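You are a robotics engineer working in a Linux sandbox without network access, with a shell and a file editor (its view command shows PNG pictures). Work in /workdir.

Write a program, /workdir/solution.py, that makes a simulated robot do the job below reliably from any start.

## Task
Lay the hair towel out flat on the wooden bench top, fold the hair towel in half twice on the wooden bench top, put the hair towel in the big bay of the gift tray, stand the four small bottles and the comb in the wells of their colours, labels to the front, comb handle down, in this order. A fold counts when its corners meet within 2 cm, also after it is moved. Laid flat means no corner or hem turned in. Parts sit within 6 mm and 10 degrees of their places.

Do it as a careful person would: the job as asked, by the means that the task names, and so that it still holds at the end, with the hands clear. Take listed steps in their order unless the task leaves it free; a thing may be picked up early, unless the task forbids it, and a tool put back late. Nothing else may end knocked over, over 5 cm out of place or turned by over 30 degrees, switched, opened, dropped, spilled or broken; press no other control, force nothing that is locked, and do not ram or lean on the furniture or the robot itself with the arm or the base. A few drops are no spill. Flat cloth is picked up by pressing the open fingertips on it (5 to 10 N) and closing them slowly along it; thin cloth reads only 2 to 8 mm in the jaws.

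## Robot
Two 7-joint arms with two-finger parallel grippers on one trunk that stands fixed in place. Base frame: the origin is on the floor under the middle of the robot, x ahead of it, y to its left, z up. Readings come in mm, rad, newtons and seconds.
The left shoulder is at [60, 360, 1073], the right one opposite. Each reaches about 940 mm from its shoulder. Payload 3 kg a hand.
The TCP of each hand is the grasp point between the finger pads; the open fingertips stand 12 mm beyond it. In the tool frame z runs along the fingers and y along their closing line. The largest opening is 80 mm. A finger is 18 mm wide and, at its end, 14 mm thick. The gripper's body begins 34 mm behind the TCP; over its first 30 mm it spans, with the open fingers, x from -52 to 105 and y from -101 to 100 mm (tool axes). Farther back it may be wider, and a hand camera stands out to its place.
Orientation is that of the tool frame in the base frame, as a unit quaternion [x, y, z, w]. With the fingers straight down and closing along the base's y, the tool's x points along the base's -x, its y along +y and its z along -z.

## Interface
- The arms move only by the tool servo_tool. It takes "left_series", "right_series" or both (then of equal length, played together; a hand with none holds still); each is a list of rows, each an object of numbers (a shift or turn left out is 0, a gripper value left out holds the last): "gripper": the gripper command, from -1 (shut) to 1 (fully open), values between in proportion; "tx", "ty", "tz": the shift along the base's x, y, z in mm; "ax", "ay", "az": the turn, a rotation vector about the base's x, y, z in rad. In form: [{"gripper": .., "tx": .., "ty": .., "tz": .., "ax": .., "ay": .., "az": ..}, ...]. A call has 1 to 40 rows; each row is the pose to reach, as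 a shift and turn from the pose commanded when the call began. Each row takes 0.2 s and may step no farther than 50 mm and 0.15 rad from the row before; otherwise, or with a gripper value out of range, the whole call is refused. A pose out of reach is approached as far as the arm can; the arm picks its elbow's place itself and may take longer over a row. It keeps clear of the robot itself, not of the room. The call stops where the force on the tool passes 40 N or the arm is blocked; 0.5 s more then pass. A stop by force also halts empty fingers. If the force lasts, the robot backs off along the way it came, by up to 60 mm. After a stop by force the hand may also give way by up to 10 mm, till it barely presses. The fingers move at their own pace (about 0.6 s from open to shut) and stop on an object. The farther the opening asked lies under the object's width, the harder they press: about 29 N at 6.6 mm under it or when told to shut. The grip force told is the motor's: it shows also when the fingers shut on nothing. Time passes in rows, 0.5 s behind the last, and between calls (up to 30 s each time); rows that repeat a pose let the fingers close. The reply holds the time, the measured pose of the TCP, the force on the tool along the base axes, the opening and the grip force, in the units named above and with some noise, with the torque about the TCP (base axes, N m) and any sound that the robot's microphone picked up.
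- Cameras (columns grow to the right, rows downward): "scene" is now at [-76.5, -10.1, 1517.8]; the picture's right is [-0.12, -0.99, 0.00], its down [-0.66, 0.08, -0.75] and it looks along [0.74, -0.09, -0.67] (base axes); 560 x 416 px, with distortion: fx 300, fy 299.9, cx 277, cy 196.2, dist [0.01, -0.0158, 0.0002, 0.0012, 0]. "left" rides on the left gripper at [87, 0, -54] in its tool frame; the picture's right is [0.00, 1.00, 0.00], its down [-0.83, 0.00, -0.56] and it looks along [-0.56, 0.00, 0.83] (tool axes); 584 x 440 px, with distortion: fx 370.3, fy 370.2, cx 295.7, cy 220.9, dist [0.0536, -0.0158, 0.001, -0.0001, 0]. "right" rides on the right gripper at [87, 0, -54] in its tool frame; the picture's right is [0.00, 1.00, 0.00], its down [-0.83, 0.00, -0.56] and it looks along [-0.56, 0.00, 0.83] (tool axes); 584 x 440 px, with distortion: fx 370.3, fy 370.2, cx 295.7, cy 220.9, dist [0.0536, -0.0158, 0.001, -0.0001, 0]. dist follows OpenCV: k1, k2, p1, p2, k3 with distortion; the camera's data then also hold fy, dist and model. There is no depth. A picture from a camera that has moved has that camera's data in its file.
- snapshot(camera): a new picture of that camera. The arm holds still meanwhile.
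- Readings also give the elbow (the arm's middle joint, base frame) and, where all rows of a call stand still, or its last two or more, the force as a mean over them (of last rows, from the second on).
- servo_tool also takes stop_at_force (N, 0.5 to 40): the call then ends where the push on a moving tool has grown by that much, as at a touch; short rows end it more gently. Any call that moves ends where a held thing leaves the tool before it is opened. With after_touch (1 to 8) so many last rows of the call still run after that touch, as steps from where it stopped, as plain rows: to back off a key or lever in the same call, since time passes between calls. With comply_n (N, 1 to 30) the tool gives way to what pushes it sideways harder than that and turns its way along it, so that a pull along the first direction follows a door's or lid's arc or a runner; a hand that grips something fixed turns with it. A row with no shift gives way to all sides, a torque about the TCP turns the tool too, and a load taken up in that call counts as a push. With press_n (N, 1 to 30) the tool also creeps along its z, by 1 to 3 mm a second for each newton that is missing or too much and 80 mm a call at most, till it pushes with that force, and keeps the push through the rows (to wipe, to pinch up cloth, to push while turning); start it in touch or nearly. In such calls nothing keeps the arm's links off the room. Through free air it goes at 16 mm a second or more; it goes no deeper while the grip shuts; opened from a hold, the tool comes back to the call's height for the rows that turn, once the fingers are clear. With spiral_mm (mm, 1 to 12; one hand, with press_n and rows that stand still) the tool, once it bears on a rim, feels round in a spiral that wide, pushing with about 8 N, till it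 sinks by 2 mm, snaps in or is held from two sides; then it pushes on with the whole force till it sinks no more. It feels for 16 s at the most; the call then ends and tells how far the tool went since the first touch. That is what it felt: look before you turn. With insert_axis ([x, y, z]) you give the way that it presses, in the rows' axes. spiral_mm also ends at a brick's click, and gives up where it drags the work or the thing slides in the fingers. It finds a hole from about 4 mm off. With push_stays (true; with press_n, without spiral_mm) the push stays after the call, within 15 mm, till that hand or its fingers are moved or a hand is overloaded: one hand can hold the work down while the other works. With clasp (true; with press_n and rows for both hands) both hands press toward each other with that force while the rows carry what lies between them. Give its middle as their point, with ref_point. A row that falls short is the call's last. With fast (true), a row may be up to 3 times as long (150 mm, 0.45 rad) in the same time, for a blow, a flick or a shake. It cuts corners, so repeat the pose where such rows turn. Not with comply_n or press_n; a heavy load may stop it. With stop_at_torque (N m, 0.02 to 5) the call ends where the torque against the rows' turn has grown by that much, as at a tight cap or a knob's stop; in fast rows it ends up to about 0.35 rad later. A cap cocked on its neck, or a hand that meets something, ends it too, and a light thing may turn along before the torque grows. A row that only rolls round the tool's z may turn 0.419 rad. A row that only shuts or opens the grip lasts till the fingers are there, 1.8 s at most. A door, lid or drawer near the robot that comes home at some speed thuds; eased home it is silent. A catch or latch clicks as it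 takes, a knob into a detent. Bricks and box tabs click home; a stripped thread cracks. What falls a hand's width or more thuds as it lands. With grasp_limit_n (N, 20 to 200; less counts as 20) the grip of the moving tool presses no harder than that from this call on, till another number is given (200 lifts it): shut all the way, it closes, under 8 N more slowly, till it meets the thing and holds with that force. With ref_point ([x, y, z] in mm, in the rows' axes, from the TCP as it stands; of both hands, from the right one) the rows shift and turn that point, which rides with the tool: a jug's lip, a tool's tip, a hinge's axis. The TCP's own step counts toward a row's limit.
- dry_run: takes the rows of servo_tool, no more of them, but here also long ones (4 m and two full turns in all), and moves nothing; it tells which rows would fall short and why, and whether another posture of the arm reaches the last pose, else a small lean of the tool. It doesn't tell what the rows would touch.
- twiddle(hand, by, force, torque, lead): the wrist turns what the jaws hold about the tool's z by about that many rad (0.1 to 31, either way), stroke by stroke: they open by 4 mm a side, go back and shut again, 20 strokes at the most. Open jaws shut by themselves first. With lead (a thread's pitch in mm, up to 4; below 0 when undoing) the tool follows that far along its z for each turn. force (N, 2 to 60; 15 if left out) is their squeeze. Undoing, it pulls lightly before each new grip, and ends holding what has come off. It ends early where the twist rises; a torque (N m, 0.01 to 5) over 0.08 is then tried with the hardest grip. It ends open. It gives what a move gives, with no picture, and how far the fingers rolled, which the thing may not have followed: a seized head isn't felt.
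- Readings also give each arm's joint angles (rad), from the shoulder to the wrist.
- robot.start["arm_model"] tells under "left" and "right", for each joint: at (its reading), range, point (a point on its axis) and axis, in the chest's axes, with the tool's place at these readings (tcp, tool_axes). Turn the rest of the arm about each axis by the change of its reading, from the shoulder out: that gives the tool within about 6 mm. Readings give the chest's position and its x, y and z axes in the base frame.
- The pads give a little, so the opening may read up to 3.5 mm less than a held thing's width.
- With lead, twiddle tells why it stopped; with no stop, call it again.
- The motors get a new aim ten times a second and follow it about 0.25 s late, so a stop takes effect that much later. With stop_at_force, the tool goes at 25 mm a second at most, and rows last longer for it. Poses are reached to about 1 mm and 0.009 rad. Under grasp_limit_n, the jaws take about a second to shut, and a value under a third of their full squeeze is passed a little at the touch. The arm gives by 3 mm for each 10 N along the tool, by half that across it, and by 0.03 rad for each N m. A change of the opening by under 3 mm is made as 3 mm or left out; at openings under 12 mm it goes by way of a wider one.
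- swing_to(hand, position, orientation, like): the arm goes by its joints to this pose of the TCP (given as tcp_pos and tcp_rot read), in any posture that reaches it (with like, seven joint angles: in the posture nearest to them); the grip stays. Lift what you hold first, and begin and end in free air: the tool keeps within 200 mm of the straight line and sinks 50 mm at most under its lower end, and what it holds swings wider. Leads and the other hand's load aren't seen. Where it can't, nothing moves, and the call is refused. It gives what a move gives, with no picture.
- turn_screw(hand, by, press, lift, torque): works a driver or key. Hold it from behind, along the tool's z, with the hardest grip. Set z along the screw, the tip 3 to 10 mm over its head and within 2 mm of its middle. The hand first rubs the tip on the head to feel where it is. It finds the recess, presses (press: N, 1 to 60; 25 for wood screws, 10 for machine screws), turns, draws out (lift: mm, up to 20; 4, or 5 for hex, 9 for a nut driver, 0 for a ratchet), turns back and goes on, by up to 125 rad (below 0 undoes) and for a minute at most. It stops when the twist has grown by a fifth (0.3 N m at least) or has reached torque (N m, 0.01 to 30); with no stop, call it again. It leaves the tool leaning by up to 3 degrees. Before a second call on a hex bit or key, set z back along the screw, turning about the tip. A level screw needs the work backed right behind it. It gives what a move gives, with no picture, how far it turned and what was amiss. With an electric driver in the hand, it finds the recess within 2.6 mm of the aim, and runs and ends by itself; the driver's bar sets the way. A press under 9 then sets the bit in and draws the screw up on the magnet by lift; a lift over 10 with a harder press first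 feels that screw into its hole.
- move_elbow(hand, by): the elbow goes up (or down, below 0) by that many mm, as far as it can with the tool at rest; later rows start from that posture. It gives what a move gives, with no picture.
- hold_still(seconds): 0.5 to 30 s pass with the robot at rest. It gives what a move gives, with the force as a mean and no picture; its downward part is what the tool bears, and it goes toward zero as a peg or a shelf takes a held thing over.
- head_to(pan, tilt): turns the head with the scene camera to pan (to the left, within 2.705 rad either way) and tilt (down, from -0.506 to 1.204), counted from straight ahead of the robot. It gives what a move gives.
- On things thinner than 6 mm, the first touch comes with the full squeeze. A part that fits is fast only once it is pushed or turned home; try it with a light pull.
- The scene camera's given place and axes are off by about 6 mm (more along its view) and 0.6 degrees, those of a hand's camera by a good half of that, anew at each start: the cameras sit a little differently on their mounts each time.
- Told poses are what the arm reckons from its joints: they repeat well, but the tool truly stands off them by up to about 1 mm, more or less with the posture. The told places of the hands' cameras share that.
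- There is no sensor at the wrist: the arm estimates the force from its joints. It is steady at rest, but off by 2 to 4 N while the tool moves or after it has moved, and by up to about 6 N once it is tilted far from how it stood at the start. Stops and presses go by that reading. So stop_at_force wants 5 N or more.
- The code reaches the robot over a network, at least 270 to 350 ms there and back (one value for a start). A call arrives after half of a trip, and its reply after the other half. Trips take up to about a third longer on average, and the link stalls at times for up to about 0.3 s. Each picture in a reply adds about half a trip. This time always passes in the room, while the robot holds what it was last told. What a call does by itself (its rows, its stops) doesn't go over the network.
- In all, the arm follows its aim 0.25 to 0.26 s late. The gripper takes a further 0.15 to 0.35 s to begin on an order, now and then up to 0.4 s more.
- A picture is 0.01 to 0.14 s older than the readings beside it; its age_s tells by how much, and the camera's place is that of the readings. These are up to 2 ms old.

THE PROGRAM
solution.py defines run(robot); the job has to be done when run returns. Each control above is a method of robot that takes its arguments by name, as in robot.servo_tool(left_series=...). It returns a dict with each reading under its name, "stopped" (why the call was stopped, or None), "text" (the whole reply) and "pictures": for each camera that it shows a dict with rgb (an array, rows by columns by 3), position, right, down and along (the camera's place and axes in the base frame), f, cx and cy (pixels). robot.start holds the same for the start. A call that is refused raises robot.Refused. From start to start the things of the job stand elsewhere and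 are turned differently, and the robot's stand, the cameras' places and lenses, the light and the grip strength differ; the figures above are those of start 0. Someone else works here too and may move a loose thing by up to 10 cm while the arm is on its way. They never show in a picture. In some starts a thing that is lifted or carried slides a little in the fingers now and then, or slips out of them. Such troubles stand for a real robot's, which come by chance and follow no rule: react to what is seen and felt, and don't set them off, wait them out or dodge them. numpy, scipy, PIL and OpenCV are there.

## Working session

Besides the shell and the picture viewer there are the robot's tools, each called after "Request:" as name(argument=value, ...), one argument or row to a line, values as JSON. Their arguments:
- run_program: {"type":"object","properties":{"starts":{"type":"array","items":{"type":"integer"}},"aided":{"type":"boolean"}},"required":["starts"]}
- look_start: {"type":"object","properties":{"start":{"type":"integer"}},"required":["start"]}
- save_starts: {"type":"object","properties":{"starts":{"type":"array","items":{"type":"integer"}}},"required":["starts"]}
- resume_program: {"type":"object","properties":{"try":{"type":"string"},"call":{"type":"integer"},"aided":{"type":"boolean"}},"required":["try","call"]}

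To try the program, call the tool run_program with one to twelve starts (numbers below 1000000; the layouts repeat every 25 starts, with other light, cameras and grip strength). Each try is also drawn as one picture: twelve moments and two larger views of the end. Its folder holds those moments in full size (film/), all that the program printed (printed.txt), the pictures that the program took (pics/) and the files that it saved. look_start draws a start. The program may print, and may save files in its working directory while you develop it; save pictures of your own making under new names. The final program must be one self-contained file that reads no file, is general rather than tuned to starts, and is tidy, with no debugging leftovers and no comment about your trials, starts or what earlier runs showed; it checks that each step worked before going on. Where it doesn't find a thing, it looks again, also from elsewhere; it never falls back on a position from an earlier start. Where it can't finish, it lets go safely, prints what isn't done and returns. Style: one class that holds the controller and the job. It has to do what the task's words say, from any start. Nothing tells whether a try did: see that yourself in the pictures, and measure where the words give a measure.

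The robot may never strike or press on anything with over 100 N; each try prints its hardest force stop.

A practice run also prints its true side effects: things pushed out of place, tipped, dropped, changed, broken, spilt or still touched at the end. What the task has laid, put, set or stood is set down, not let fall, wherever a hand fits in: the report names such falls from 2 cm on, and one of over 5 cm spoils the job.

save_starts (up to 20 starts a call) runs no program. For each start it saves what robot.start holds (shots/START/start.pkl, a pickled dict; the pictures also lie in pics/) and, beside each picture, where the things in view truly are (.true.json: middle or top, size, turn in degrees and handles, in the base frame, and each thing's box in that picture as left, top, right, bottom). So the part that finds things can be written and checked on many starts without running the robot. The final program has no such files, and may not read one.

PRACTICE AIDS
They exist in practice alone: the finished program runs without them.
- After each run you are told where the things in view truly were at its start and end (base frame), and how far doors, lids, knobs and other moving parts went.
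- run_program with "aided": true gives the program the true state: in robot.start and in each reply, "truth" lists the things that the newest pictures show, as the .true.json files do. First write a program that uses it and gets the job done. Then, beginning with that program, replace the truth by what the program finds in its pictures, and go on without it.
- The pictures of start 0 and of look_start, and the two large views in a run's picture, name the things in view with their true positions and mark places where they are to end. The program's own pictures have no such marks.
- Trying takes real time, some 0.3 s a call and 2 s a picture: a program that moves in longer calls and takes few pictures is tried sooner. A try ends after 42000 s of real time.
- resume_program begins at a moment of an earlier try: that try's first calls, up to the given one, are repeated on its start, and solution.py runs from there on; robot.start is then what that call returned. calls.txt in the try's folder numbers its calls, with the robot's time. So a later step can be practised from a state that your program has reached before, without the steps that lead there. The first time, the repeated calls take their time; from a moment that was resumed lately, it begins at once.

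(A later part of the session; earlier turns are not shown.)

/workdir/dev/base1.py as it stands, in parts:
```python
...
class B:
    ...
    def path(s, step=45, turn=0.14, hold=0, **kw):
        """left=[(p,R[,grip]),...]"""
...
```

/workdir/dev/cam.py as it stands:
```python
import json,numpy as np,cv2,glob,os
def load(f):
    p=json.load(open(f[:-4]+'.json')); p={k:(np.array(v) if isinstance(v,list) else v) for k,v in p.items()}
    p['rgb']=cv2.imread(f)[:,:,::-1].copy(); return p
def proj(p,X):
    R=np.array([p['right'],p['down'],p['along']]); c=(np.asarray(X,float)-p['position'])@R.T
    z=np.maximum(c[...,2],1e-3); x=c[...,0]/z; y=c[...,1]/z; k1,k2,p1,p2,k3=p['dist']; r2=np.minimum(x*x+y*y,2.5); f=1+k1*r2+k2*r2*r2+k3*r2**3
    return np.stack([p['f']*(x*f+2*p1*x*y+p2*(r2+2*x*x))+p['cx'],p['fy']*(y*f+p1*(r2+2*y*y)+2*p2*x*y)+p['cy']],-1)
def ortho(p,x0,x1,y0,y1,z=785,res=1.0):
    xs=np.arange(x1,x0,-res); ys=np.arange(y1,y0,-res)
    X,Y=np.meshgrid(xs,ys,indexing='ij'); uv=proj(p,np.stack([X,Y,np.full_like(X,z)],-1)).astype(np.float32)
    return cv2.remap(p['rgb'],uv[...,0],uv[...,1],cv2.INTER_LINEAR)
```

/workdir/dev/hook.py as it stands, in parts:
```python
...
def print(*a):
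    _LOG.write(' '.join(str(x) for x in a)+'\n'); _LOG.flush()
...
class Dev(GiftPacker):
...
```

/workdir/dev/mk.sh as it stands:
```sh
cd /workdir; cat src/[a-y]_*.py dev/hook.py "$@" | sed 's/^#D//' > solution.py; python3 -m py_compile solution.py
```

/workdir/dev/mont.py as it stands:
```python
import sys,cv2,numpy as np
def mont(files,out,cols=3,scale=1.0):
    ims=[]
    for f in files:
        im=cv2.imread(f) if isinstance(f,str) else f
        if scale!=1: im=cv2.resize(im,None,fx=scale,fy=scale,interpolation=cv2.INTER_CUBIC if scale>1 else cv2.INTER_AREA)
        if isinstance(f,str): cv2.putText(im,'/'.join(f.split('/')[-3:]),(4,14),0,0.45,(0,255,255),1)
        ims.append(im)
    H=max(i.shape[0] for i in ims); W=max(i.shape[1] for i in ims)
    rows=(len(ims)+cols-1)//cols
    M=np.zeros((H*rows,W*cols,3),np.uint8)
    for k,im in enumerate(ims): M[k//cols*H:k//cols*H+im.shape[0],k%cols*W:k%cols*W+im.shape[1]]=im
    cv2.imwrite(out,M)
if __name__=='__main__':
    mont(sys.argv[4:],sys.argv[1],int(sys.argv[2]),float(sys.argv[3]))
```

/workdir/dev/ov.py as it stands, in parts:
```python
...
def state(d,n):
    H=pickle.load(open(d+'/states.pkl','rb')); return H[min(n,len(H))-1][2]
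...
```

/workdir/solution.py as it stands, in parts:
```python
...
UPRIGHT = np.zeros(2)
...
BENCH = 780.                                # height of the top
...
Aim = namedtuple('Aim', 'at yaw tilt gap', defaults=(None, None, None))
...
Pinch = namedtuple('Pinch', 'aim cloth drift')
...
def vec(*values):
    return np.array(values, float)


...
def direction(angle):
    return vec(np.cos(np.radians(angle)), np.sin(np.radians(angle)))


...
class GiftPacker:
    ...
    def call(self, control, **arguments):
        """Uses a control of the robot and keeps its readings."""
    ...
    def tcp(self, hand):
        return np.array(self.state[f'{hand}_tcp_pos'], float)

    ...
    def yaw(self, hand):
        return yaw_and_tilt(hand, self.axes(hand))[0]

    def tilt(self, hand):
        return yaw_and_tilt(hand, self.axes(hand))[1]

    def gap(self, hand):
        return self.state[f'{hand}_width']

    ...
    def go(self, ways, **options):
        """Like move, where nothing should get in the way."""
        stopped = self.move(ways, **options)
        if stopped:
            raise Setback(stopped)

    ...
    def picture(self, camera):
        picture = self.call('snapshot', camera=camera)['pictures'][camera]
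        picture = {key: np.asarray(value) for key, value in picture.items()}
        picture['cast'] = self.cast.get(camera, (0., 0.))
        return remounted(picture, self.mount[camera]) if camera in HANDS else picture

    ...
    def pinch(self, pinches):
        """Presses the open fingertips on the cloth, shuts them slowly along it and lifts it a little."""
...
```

View /workdir/runs/056_start1007/film.png

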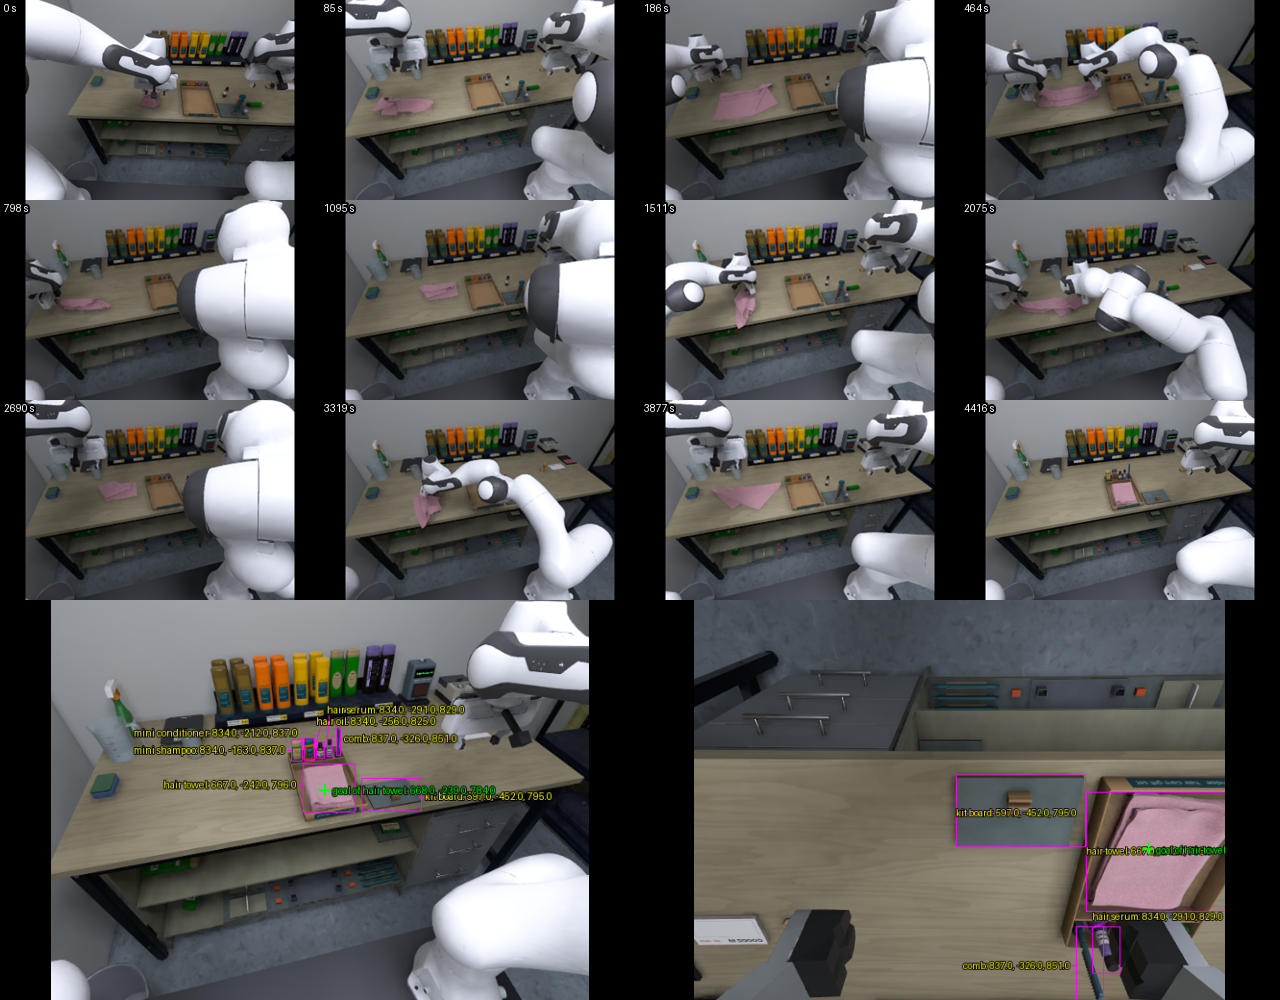

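```bash
cd /workdir && cat dev/lib.py; sed -n 1,12p runs/056_start1007/calls.txt; ls runs/056_start1007/pics | head -8; ls runs/056_start1007/pics | wc -l; ls runs/056_start1007/pics | tail -3; cat dev/hook.py; cat dev/sum.py; python3 dev/sum.py 050
```

```text
import glob,json,sys,pickle
sys.path.insert(0,'/workdir/dev')
for _f in sorted(glob.glob('/workdir/src/[a-y]_*.py'))[:0]: pass
exec(''.join(open(f).read() for f in sorted(glob.glob('/workdir/src/[a-y]_*.py'))))
from cam import load,ortho
from mont import mont
np.set_printoptions(precision=1,suppress=True,linewidth=200)
import os
def picof(d,n):
    calls=[l.split() for l in open(d+'/calls.txt') if l[0].isdigit()]
    snaps=[int(c[0]) for c in calls if 'snapshot' in c]
    files=sorted((f for f in glob.glob(d+'/pics/*.png') if not os.path.basename(f).startswith('000')),key=lambda f:int(os.path.basename(f).split('_')[0]))
    return files[snaps.index(n)-len(snaps)]
def pic(d,n):
    H=pickle.load(open(d+'/states.pkl','rb')); st=H[min(n,len(H)-1)][2]
    p=load(picof(d,n)); p['cast']=st['cast']['right']
    return remounted(p,st['mount']['right'])
def draw(p,item,pose,col=(255,0,0),im=None,k=2):
    if im is None: im=cv2.resize(np.clip(p['rgb']*1.6,0,255).astype(np.uint8),None,fx=k,fy=k,interpolation=cv2.INTER_CUBIC)
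    e=item_edges(item,(p['position']-pose.at)@pose.axes)
    for u,v in project(p,placed(pose,e[:,0])): cv2.circle(im,(int((u+.5)*k),int((v+.5)*k)),1,col,-1)
    return im
1 3.3 s servo_tool
2 4.8 s head_to
3 5.1 s snapshot
4 11.4 s servo_tool
5 11.8 s snapshot
6 14.6 s servo_tool
7 14.9 s snapshot
8 20.6 s servo_tool
9 20.9 s snapshot
10 25.9 s servo_tool
11 26.3 s snapshot
12 29.1 s servo_tool
000_left.json
000_left.png
000_right.json
000_right.png
000_scene.json
000_scene.png
003_scene.json
003_scene.png
774
992_right.png
999_left.json
999_left.png

import time as _time, sys as _sys, copy as _copy, pickle as _pk
_LOG=open('log.txt','w')
def print(*a):
    _LOG.write(' '.join(str(x) for x in a)+'\n'); _LOG.flush()
np.set_printoptions(precision=1,suppress=True)
def _f(x):
    if isinstance(x,Corner): return '<%d,%d %d a%d f%.1f>'%(*x.tip,heading(x.into),x.angle,x.flaw)
    if isinstance(x,dict): return '{'+' '.join('%s:%s'%(str(k)[:5],_f(v)) for k,v in x.items() if k not in('rgb',))+'}' if 'rgb' not in x else 'pic'
    if isinstance(x,np.ndarray): return str(np.round(x,1).tolist()) if x.size<7 else 'arr'
    if isinstance(x,(list,tuple)): return '['+' '.join(_f(v) for v in x)+']'
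    if isinstance(x,(float,np.floating)): return '%.2f'%x
    return str(x)
class Dev(GiftPacker):
    n=0; seen={}; hist=[]; twisted={}
    def call(s,control,**a):
        r=GiftPacker.call(s,control,**a); s.n+=1
        for t in r.get('truth',[]): s.seen[t['name']]=t
        if r.get('stopped'): print('   #%d stopped'%s.n,r['stopped'][:110])
        for l in r['text'].split('\n'):
            if 'out of reach' in l or 'sound' in l.lower() or 'thud' in l: print('   #%d'%s.n,l[:170])
        s.hist.append((r.get('t'),r.get('left_tcp_pos'),_copy.deepcopy({k:(tuple(v) if isinstance(v,Pose) else v) for k,v in s.__dict__.items() if k not in('robot','state','hist','last','settled','failed','todo','rng','armed')})))
        for h in HANDS:
            q=s.state[h+'_joint angles']; tw=abs(q[2])>1
            if tw!=s.twisted.get(h,False): s.twisted[h]=tw; print('   #%d twist'%s.n,h,control,q,s.state[h+'_tcp_pos'],s.state[h+'_elbow'])
        if control=='swing_to': print('   #%d swing'%s.n,r['text'][:200].replace('\n',' '))
        if s.n%5==0: s.dump()
        return r
    def picture(s,camera):
        s.last=GiftPacker.picture(s,camera); return s.last
    def keep(s,name,**k):
        p={a:b for a,b in s.last.items() if a not in PALETTE}; p['rgb']=cv2.imencode('.png',p['rgb'])[1]
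        _pk.dump(dict(pic=p,truth=s.seen,**k),open('%s_%03d.pk'%(name,s.n),'wb'))
    def dump(s):
        try: _pk.dump(s.hist,open('states.pkl','wb'))
        except Exception as e: print('nodump',e)
    def restore(s):
        import glob
        st=s.robot.start
        if st['t']<0.01: return False
        for f in sorted(glob.glob('/workdir/runs/*/states.pkl'))[::-1]:
            try: H=_pk.load(open(f,'rb'))
            except Exception: continue
            for t,p,d in H:
                if t is not None and abs(t-st['t'])<0.06 and p is not None and norm(np.subtract(p,st['left_tcp_pos']))<0.6:
                    s.__dict__.update(d); print('restored',f,s.n)
                    s.tray=Pose(*d['tray']) if d.get('tray') else standing((705,d['lane']-105,780),0) if d.get('lane') else None
                    s.mount={h:m if len(m)==6 else np.insert(m,3,(0,0)) for h,m in s.mount.items()}
                    return True
        return False
    def tr(s,item):
        t=s.seen.get({'shampoo':'mini shampoo','conditioner':'mini conditioner','serum':'hair serum'}.get(item.name,item.name))
        return '' if not t else '| T %s z%s y%s t%s'%(t['centre'][:2],t['foot_top_z'][0],t['yaw'],t['tilt'])
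    def tw(s):
        t=s.seen.get('hair towel')
        if not t: return ''
        c=np.array(t['own_corners']); m=max(norm(p[:2]-q[:2]) for p in c for q in c)
        return '%s %.2f'%(c.astype(int).tolist(),t['lies_open'])+(' MAX %.1f'%m if m<80 else '')
def _wrap(name):
    f=getattr(GiftPacker,name)
    def g(s,*a,**k):
        r=None
        try:
            r=f(s,*a,**k); return r
        except Setback as e:
            r='!! '+str(e)[:60]; raise
        finally:
            print('#%d t%.0f %s %s -> %s | w %.1f %.1f |'%(s.n,s.state['t'],name,_f(a) if name not in ('pinch','turn_over','flat_corners','near_hem','fold_once','fold_twice','transfer') else '',_f(r),s.gap('left'),s.gap('right')),s.tw() if name in TW else '')
    setattr(Dev,name,g)
TW='fetch survey pinch drag_out drape turn_over let_go fold_once fold_twice slide lay_in_bay find_packet'.split()
for _n in TW+'close_up top_hem near_hem flat_corners measure_tray transfer'.split():
    if hasattr(GiftPacker,_n): _wrap(_n)
def _which(robot):
    import pickle,glob
    for f in glob.glob('/workdir/shots/*/start.pkl'):
        d=pickle.load(open(f,'rb'))
        if d['left_tcp_pos']==list(robot.start['left_tcp_pos']): return int(f.split('/')[-2])

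_fp=Dev.find_packet
def _fp2(s,g,floor=BENCH):
    try: return _fp(s,g,floor)
    finally: s.keep('packet',guess=tuple(g),floor=floor)
Dev.find_packet=_fp2
import re,sys,glob
for d in sorted(glob.glob('/workdir/runs/'+sys.argv[1]+'*')):
    out=[]
    for l in open(d+'/log.txt'):
        n=re.match(r'\s*#(\d+)',l)
        if m:=re.search(r'find_packet .*?780.00\] -> .*\] (\S+)\] \| w.* MAX (\S+)',l): out.append('%.0f/%.0f'%(float(m[1]),float(m[2])))
        elif m:=re.search(r'find_packet .*?784.00\] -> .*\] (\S+)\] \| w.* MAX (\S+)',l): out.append('B%.0f/%.0f'%(float(m[1]),float(m[2])))
        elif re.match(r'(Laying|Folding|Standing|Giving|Not done|Done|Clearing|The |END|DROPPED)',l): out.append('['+re.sub(r'^(L)aying the towel out|^(F)olding the towel|^(S)tanding the things in their wells',lambda m:m[m.lastindex],l.strip())[:70 if l[0]!='N' else 200]+']')
        elif 'stopped stopped' in l and 'left the tool' in l: out.append('slip#'+n[1])
        elif 'stopped stopped' in l and 'as much as was asked' not in l: out.append('STOP#'+n[1]+l.split('hand)')[-1][:50])
        elif 'swing t' in l: out.append('swing#'+n[1])
        elif 'out of reach' in l: out.append('oor#'+n[1])
        elif 'heard' in l: out.append(l.strip())
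    print(d[-12:],' '.join(out))
050_start612 18/33 [F: the corners do not meet.] swing#90 slip#97 swing#106 swing#160 swing#266 17/11 [F: the corners do not meet.] slip#366 swing#467 slip#476 [L: stopped in row 12 (left hand): the held thing left the tool; the co] swing#531 17/11 [F: the corners do not meet.] swing#697 14/10 8/10 B15/13 B16/14 [S: the comb does not go in.] [Done.]
050_start613 7/11 8/12 B14/13 swing#125 [Done.]
050_start614 14/11 9/12 B16/15 B17/15 swing#125 swing#249 [Done.]
050_start615 14/11 12/12 B15/14 [Done.]
050_start616 slip#50 [L: stopped in row 8 (right hand): the held thing left the tool; the co] 7/11 7/11 B14/13 swing#175 [S: the conditioner does not go in.] slip#310 [S: stopped in row 4 (right hand): the held thing left the tool; the co] [Done.]
050_start617 15/17 [F: the corners do not meet.] swing#143 11/10 8/12 B15/14 [Done.]
050_start618 swing#51 slip#86 [L: stopped in row 11 (right hand): the held thing left the tool; the c] swing#88 swing#105 slip#140 [L: stopped in row 2 (right hand): the held thing left the tool; the co] swing#205 [F: the towel is not folded evenly.] 11/7 8/8 B13/13 swing#342 [Done.]
050_start619 24/27 [F: the corners do not meet.] swing#206 swing#269 slip#304 [L: stopped in row 4 (right hand): the held thing left the tool; the co] slip#313 swing#322 swing#337 slip#356 [L: the left hand has no hold on the cloth.] swing#374 swing#411 14/10 11/10 B18/15 slip#541 [S: stopped in row 4 (right hand): the held thing left the tool; the co] [Done.]
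050_start620 9/11 10/13 B13/15 swing#134 [S: the shampoo is not where it was.] [Done.]
050_start621 inf/33 [F: the corners do not meet.] swing#156 swing#171 slip#179 swing#202 9/11 8/12 B18/15 [Done.]
050_start622 slip#26 [L: stopped in row 18 (left hand): the held thing left the tool; the co] 11/11 10/13 B19/17 [F: the corners have moved apart.] swing#169 slip#205 swing#214 14/15 7/15 B15/16 swing#324 [Done.]
050_start623 swing#30 swing#58 14/14 11/15 B19/16 B17/16 swing#148 [Done.]
```

```bash
cd /workdir && cat dev/cam.py dev/mont.py; cat > dev/sheet.py <<'E'
exec(open('/workdir/dev/lib.py').read())
def pics(d):
    return sorted((f for f in glob.glob(d+'/pics/*.png') if not os.path.basename(f).startswith('000')),key=lambda f:int(os.path.basename(f).split('_')[0]))
def tile(f,crop=None,size=(292,220)):
    im=cv2.imread(f); im=np.clip(im*(150/np.percentile(im,80)),0,255).astype(np.uint8)
    im=cv2.resize(im,size,interpolation=cv2.INTER_AREA)
    cv2.putText(im,os.path.basename(f)[:-4],(3,14),0,0.5,(0,255,255),1); return im
def sheet(fs,out,cols=6,size=(292,220)):
    t=[tile(f,size=size) for f in fs]; t+=[t[0]*0]*(-len(t)%cols)
    cv2.imwrite(out,np.vstack([np.hstack(t[i:i+cols]) for i in range(0,len(t),cols)]))
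E
python3 - <<'E'
exec(open('/workdir/dev/sheet.py').read())
d='runs/056_start1007'
out=[]
for f in pics(d):
    j=json.load(open(f[:-4]+'.json')); p=j['position']
    if p[2]>1130 and 'left' in f: out.append(f)
print(len(out),[os.path.basename(f)[:-4] for f in out])
for k in range(0,len(out),42): sheet(out[k:k+42],'pics/s1007_%d.png'%(k//42),cols=7,size=(256,192))
E
```

```text
import json,numpy as np,cv2,glob,os
def load(f):
    p=json.load(open(f[:-4]+'.json')); p={k:(np.array(v) if isinstance(v,list) else v) for k,v in p.items()}
    p['rgb']=cv2.imread(f)[:,:,::-1].copy(); return p
def proj(p,X):
    R=np.array([p['right'],p['down'],p['along']]); c=(np.asarray(X,float)-p['position'])@R.T
    z=np.maximum(c[...,2],1e-3); x=c[...,0]/z; y=c[...,1]/z; k1,k2,p1,p2,k3=p['dist']; r2=np.minimum(x*x+y*y,2.5); f=1+k1*r2+k2*r2*r2+k3*r2**3
    return np.stack([p['f']*(x*f+2*p1*x*y+p2*(r2+2*x*x))+p['cx'],p['fy']*(y*f+p1*(r2+2*y*y)+2*p2*x*y)+p['cy']],-1)
def ortho(p,x0,x1,y0,y1,z=785,res=1.0):
    xs=np.arange(x1,x0,-res); ys=np.arange(y1,y0,-res)
    X,Y=np.meshgrid(xs,ys,indexing='ij'); uv=proj(p,np.stack([X,Y,np.full_like(X,z)],-1)).astype(np.float32)
    return cv2.remap(p['rgb'],uv[...,0],uv[...,1],cv2.INTER_LINEAR)
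import sys,cv2,numpy as np
def mont(files,out,cols=3,scale=1.0):
    ims=[]
    for f in files:
        im=cv2.imread(f) if isinstance(f,str) else f
        if scale!=1: im=cv2.resize(im,None,fx=scale,fy=scale,interpolation=cv2.INTER_CUBIC if scale>1 else cv2.INTER_AREA)
        if isinstance(f,str): cv2.putText(im,'/'.join(f.split('/')[-3:]),(4,14),0,0.45,(0,255,255),1)
        ims.append(im)
    H=max(i.shape[0] for i in ims); W=max(i.shape[1] for i in ims)
    rows=(len(ims)+cols-1)//cols
    M=np.zeros((H*rows,W*cols,3),np.uint8)
    for k,im in enumerate(ims): M[k//cols*H:k//cols*H+im.shape[0],k%cols*W:k%cols*W+im.shape[1]]=im
    cv2.imwrite(out,M)
if __name__=='__main__':
    mont(sys.argv[4:],sys.argv[1],int(sys.argv[2]),float(sys.argv[3]))
94 ['025_left', '044_left', '073_left', '090_left', '106_left', '136_left', '153_left', '170_left', '185_left', '202_left', '217_left', '277_left', '292_left', '308_left', '324_left', '340_left', '354_left', '369_left', '391_left', '405_left', '419_left', '446_left', '462_left', '476_left', '490_left', '517_left', '532_left', '546_left', '568_left', '581_left', '603_left', '614_left', '622_left', '629_left', '651_left', '662_left', '677_left', '693_left', '700_left', '707_left', '714_left', '722_left', '738_left', '745_left', '766_left', '781_left', '804_left', '810_left', '822_left', '844_left', '848_left', '869_left', '876_left', '890_left', '902_left', '916_left', '929_left', '936_left', '943_left', '958_left', '973_left', '986_left', '1013_left', '1028_left', '1042_left', '1049_left', '1056_left', '1078_left', '1089_left', '1110_left', '1124_left', '1137_left', '1150_left', '1164_left', '1185_left', '1191_left', '1205_left', '1221_left', '1236_left', '1240_left', '1244_left', '1265_left', '1277_left', '1293_left', '1306_left',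 '1319_left', '1334_left', '1342_left', '1358_left', '1374_left', '1395_left', '1402_left', '1416_left', '1429_left']
```

View /workdir/pics/s1007_0.png

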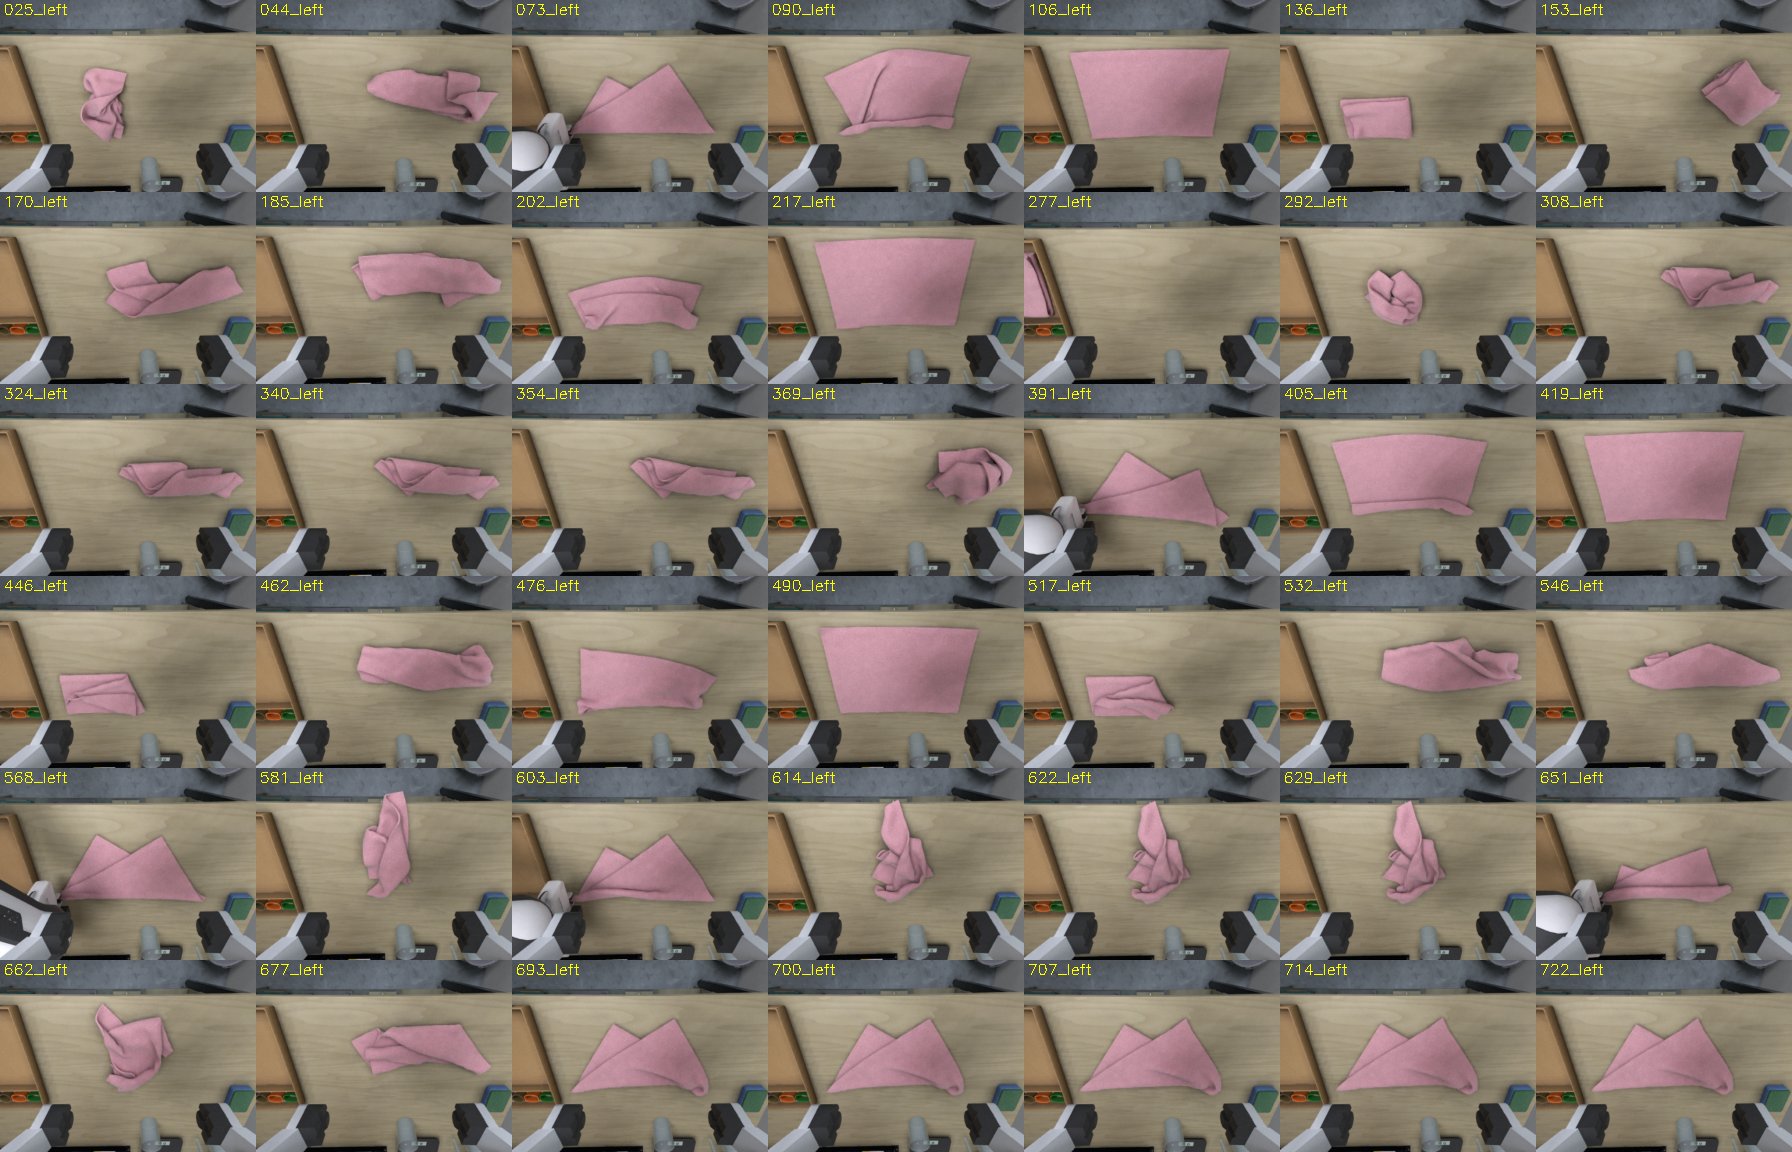

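View /workdir/pics/s1007_1.png

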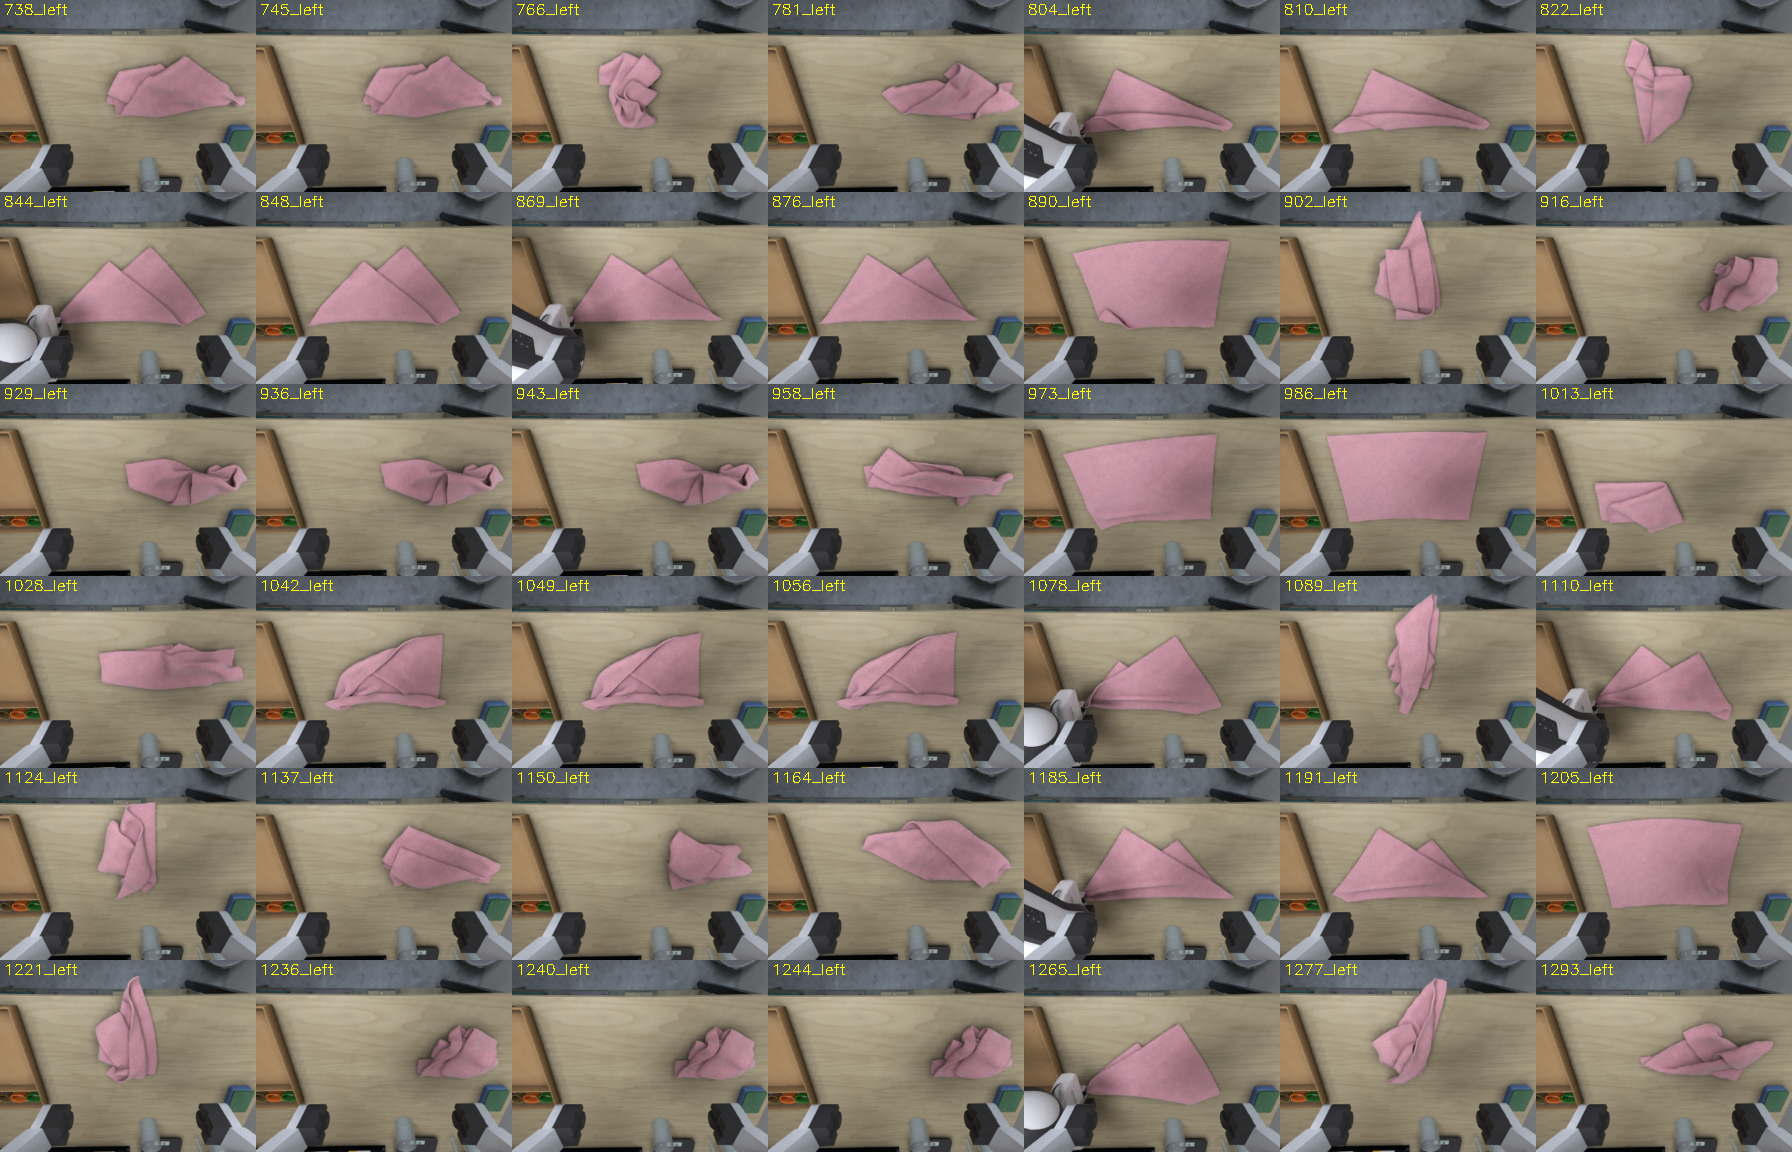

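```bash
cd /workdir && sed -n '419,446p;693,708p' runs/056_start1007/calls.txt | tr '\n' ';'; python3 - <<'E'
exec(open('/workdir/dev/sheet.py').read())
d='runs/056_start1007'
n=lambda f:int(os.path.basename(f).split('_')[0])
fs=[f for f in pics(d) if 420<=n(f)<446 or 491<=n(f)<517 or 987<=n(f)<1013 or 694<=n(f)<722]
print(len(fs)); sheet(fs,'pics/s.png',cols=7,size=(280,211))
E
```

```text
419 1201.0 s servo_tool;420 1201.3 s snapshot;421 1205.5 s servo_tool;422 1205.9 s snapshot;423 1206.4 s snapshot;424 1208.5 s servo_tool;425 1211.9 s servo_tool;426 1213.2 s servo_tool;427 1216.3 s servo_tool;428 1218.8 s servo_tool;429 1223.4 s servo_tool;430 1226.6 s servo_tool;431 1231.0 s servo_tool;432 1234.8 s servo_tool;433 1235.2 s snapshot;434 1239.8 s servo_tool;435 1240.1 s snapshot;436 1240.6 s snapshot;437 1243.0 s servo_tool;438 1243.3 s snapshot;439 1243.8 s snapshot;440 1245.4 s servo_tool;441 1248.9 s servo_tool;442 1250.1 s servo_tool;443 1253.8 s servo_tool;444 1257.3 s servo_tool;445 1258.8 s servo_tool;446 1259.1 s snapshot;693 1970.2 s servo_tool;694 1971.4 s servo_tool;695 1973.6 s servo_tool;696 1977.5 s servo_tool;697 1982.7 s servo_tool;698 1985.9 s servo_tool;699 1988.9 s servo_tool;700 1989.2 s snapshot;701 1992.9 s servo_tool;702 1993.3 s snapshot;703 1994.9 s servo_tool;704 1999.7 s servo_tool;705 2000.9 s servo_tool;706 2005.6 s servo_tool;707 2011.6 s servo_tool;708 2015.9 s servo_tool;28
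```

View /workdir/pics/s.png

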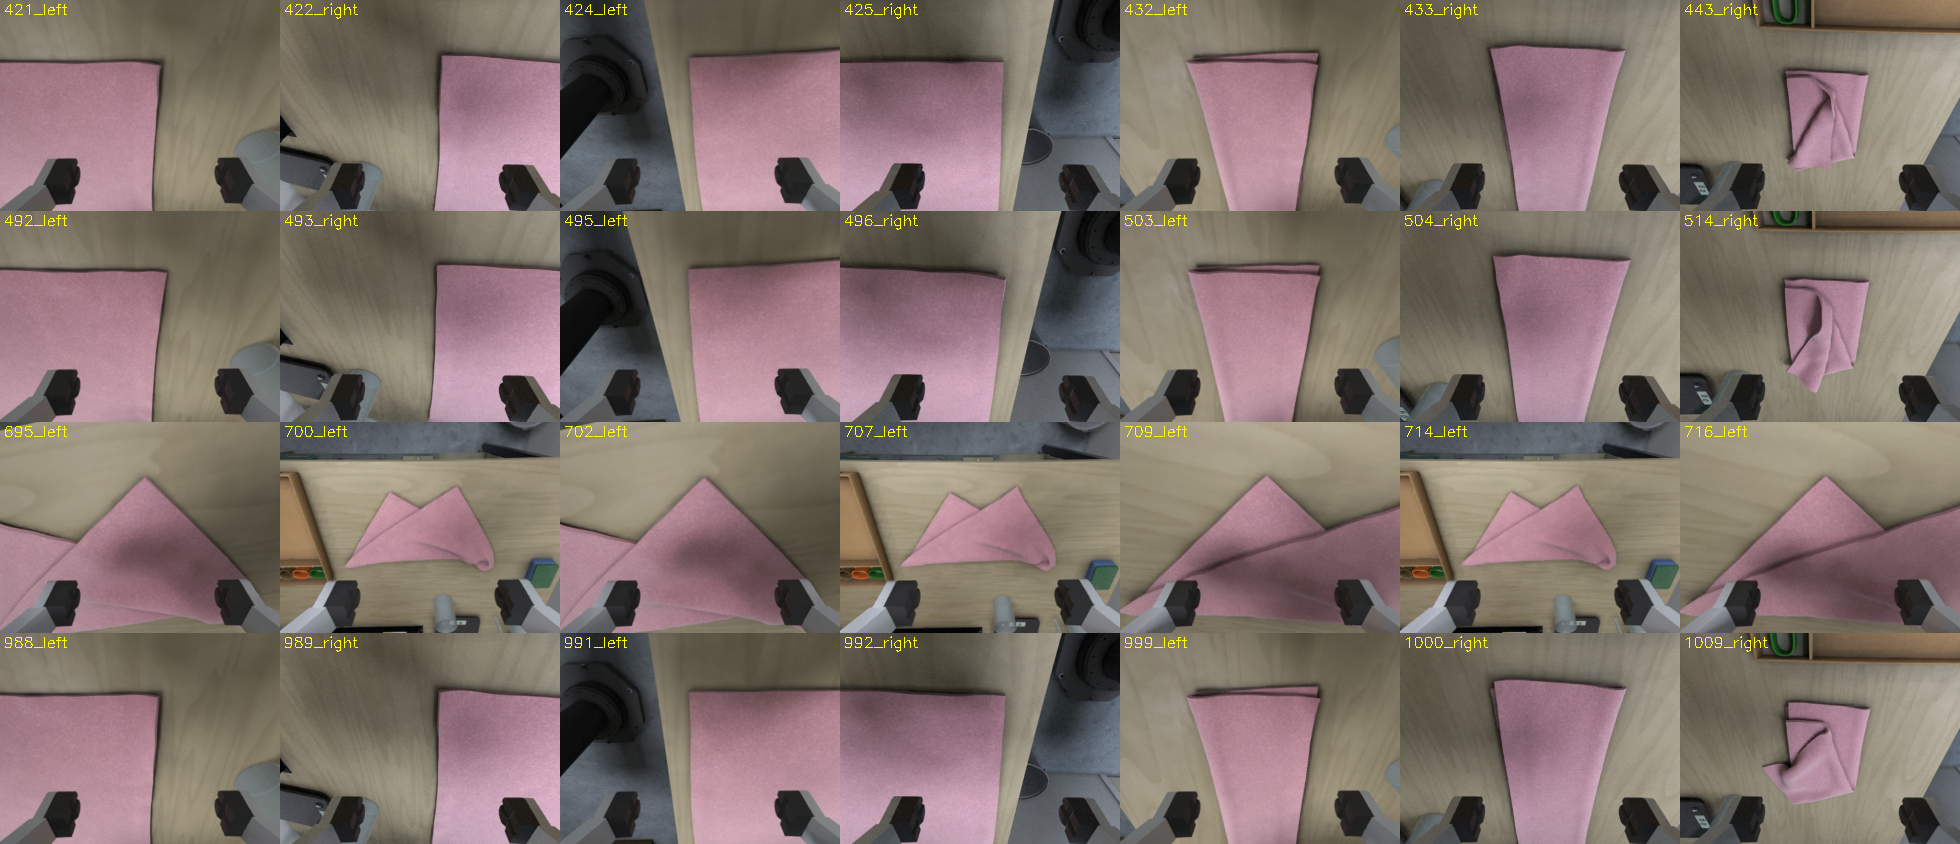

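```bash
cd /workdir && cp solution.py release_056.py && cat > dev/p1.py <<'E'
def run(robot):
    j=Dev(robot); h='left'
    def show(tag): print(tag,'t',j.state['t'],'tcp',j.tcp(h),'F',j.state[h+'_ft_force'],'w',j.gap(h),'tilt',j.tilt(h),'yaw %.0f'%j.yaw(h),'q',j.state[h+'_joint angles'])
    show('start'); xy=j.tcp(h)[:2]; yaw=j.yaw(h)
    for press in (7.,9.,11.,13.):
        j.go({h:[Aim(vec(*xy,BENCH+64),yaw,UPRIGHT,52.),Aim(vec(*xy,BENCH+24),yaw,UPRIGHT,52.)]}); show('down')
        for k in range(2):
            j.call('servo_tool',left_series=[{'gripper':52/40-1}]*5,press_n=press); show(' press %.0f'%press)
        j.go({h:Aim(vec(*xy,BENCH+100),yaw,UPRIGHT,52.)}); show('up')
        j.call('hold_still',seconds=1.); show('still')
    for z in (64,24,22,20,19,18,17,16,15,14,13,12,11):
        j.go({h:Aim(vec(*xy,BENCH+z),yaw,UPRIGHT,52.)},rest=2); show('z %d'%z)
    j.go({h:Aim(vec(*xy,BENCH+100),yaw,UPRIGHT,52.)})
    aim=Aim(vec(*xy,BENCH+24),yaw,UPRIGHT,52.)
    real=j.call
    def spy(c,**a):
        r=real(c,**a); show('   '+c+str(a.get('press_n'))); return r
    j.call=spy
    try: j.pinch({h:Pinch(aim,direction(yaw),UPRIGHT)})
    except Setback as e: print(e)
    j.picture('scene')
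E
sh dev/mk.sh dev/p1.py
```

```text
(no output)
```

Request:
resume_program(
  try="056_start1007",
  call=702,
  aided=true,
)

```text
start 1007: the program crashed; ended at 2034 s after 26 calls; force stops 1, the hardest at 48 N; side effects: hair towel is still touched; picture: runs/057_start1007/film.png
truly, at the start (base frame, mm): hair towel middle [720.0, 80.0, 810.0], its own corners [[822.0, 130.0, 783.0], [700.0, 52.0, 783.0], [613.0, 145.0, 783.0], [844.0, 68.0, 787.0]], 19% lying open; wooden bench top top [770.0, -150.0, 780.0], turned -90.0 degrees; big bay of the gift tray top [667.0, -240.0, 784.0], turned -90.0 degrees; mini shampoo middle [641.0, -613.0, 798.0], turned 2.0 degrees; mini conditioner middle [624.0, -493.0, 841.0], turned -105.0 degrees; hair oil middle [734.0, -442.0, 821.0], turned -175.0 degrees; hair serum middle [564.0, -512.0, 833.0], turned -90.0 degrees; comb middle [564.0, -456.0, 855.0], turned -90.0 degrees; kit board middle [596.0, -452.0, 795.0], turned -90.0 degrees; gift tray middle [705.0, -240.0, 798.0], turned -90.0 degrees
truly, at the end (base frame, mm): hair towel middle [669.0, 128.0, 796.0], its own corners [[572.0, 188.0, 782.0], [772.0, 155.0, 789.0], [615.0, 143.0, 813.0], [647.0, 29.0, 785.0]], 25% lying open; wooden bench top top [770.0, -150.0, 780.0], turned -90.0 degrees; big bay of the gift tray top [667.0, -240.0, 784.0], turned -90.0 degrees; mini shampoo middle [641.0, -613.0, 798.0], turned 2.0 degrees; mini conditioner middle [624.0, -493.0, 841.0], turned -105.0 degrees; hair oil middle [734.0, -442.0, 821.0], turned -175.0 degrees; hair serum middle [564.0, -512.0, 833.0], turned -90.0 degrees; comb middle [564.0, -456.0, 855.0], turned -90.0 degrees; lab beaker middle [995.0, 225.0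, 827.0], turned -180.0 degrees; kit board middle [596.0, -452.0, 795.0], turned -90.0 degrees; flip lid middle [719.0, 292.0, 445.0], turned to 0.0 degrees (shut 0.0, open 165.0); sponge middle [850.0, 520.0, 796.0]; gift tray middle [705.0, -240.0, 798.0], turned -90.0 degrees; shampoo bottle middle [719.0, 400.0, 444.0], turned 0.0 degrees
truly, parts that move: flip lid turns from 0 (shut) to 165 (open) degrees: 0 at the start, 0 to 0 on the way, 0 at the end
Traceback (most recent call last):
  File "solution.py", line 1967, in run
    j.go({h:Aim(vec(*xy,BENCH+z),yaw,UPRIGHT,52.)},rest=2); show('z %d'%z)
    ~~~~^^^^^^^^^^^^^^^^^^^^^^^^^^^^^^^^^^^^^^^^^^^^^^^^^^
  File "solution.py", line 976, in go
    raise Setback(stopped)
<run_path>.Setback: stopped in row 2 (left hand): the force on the tool passed its limit at 48 N (the readings are from after the stop); the commanded pose is now the measured one
```

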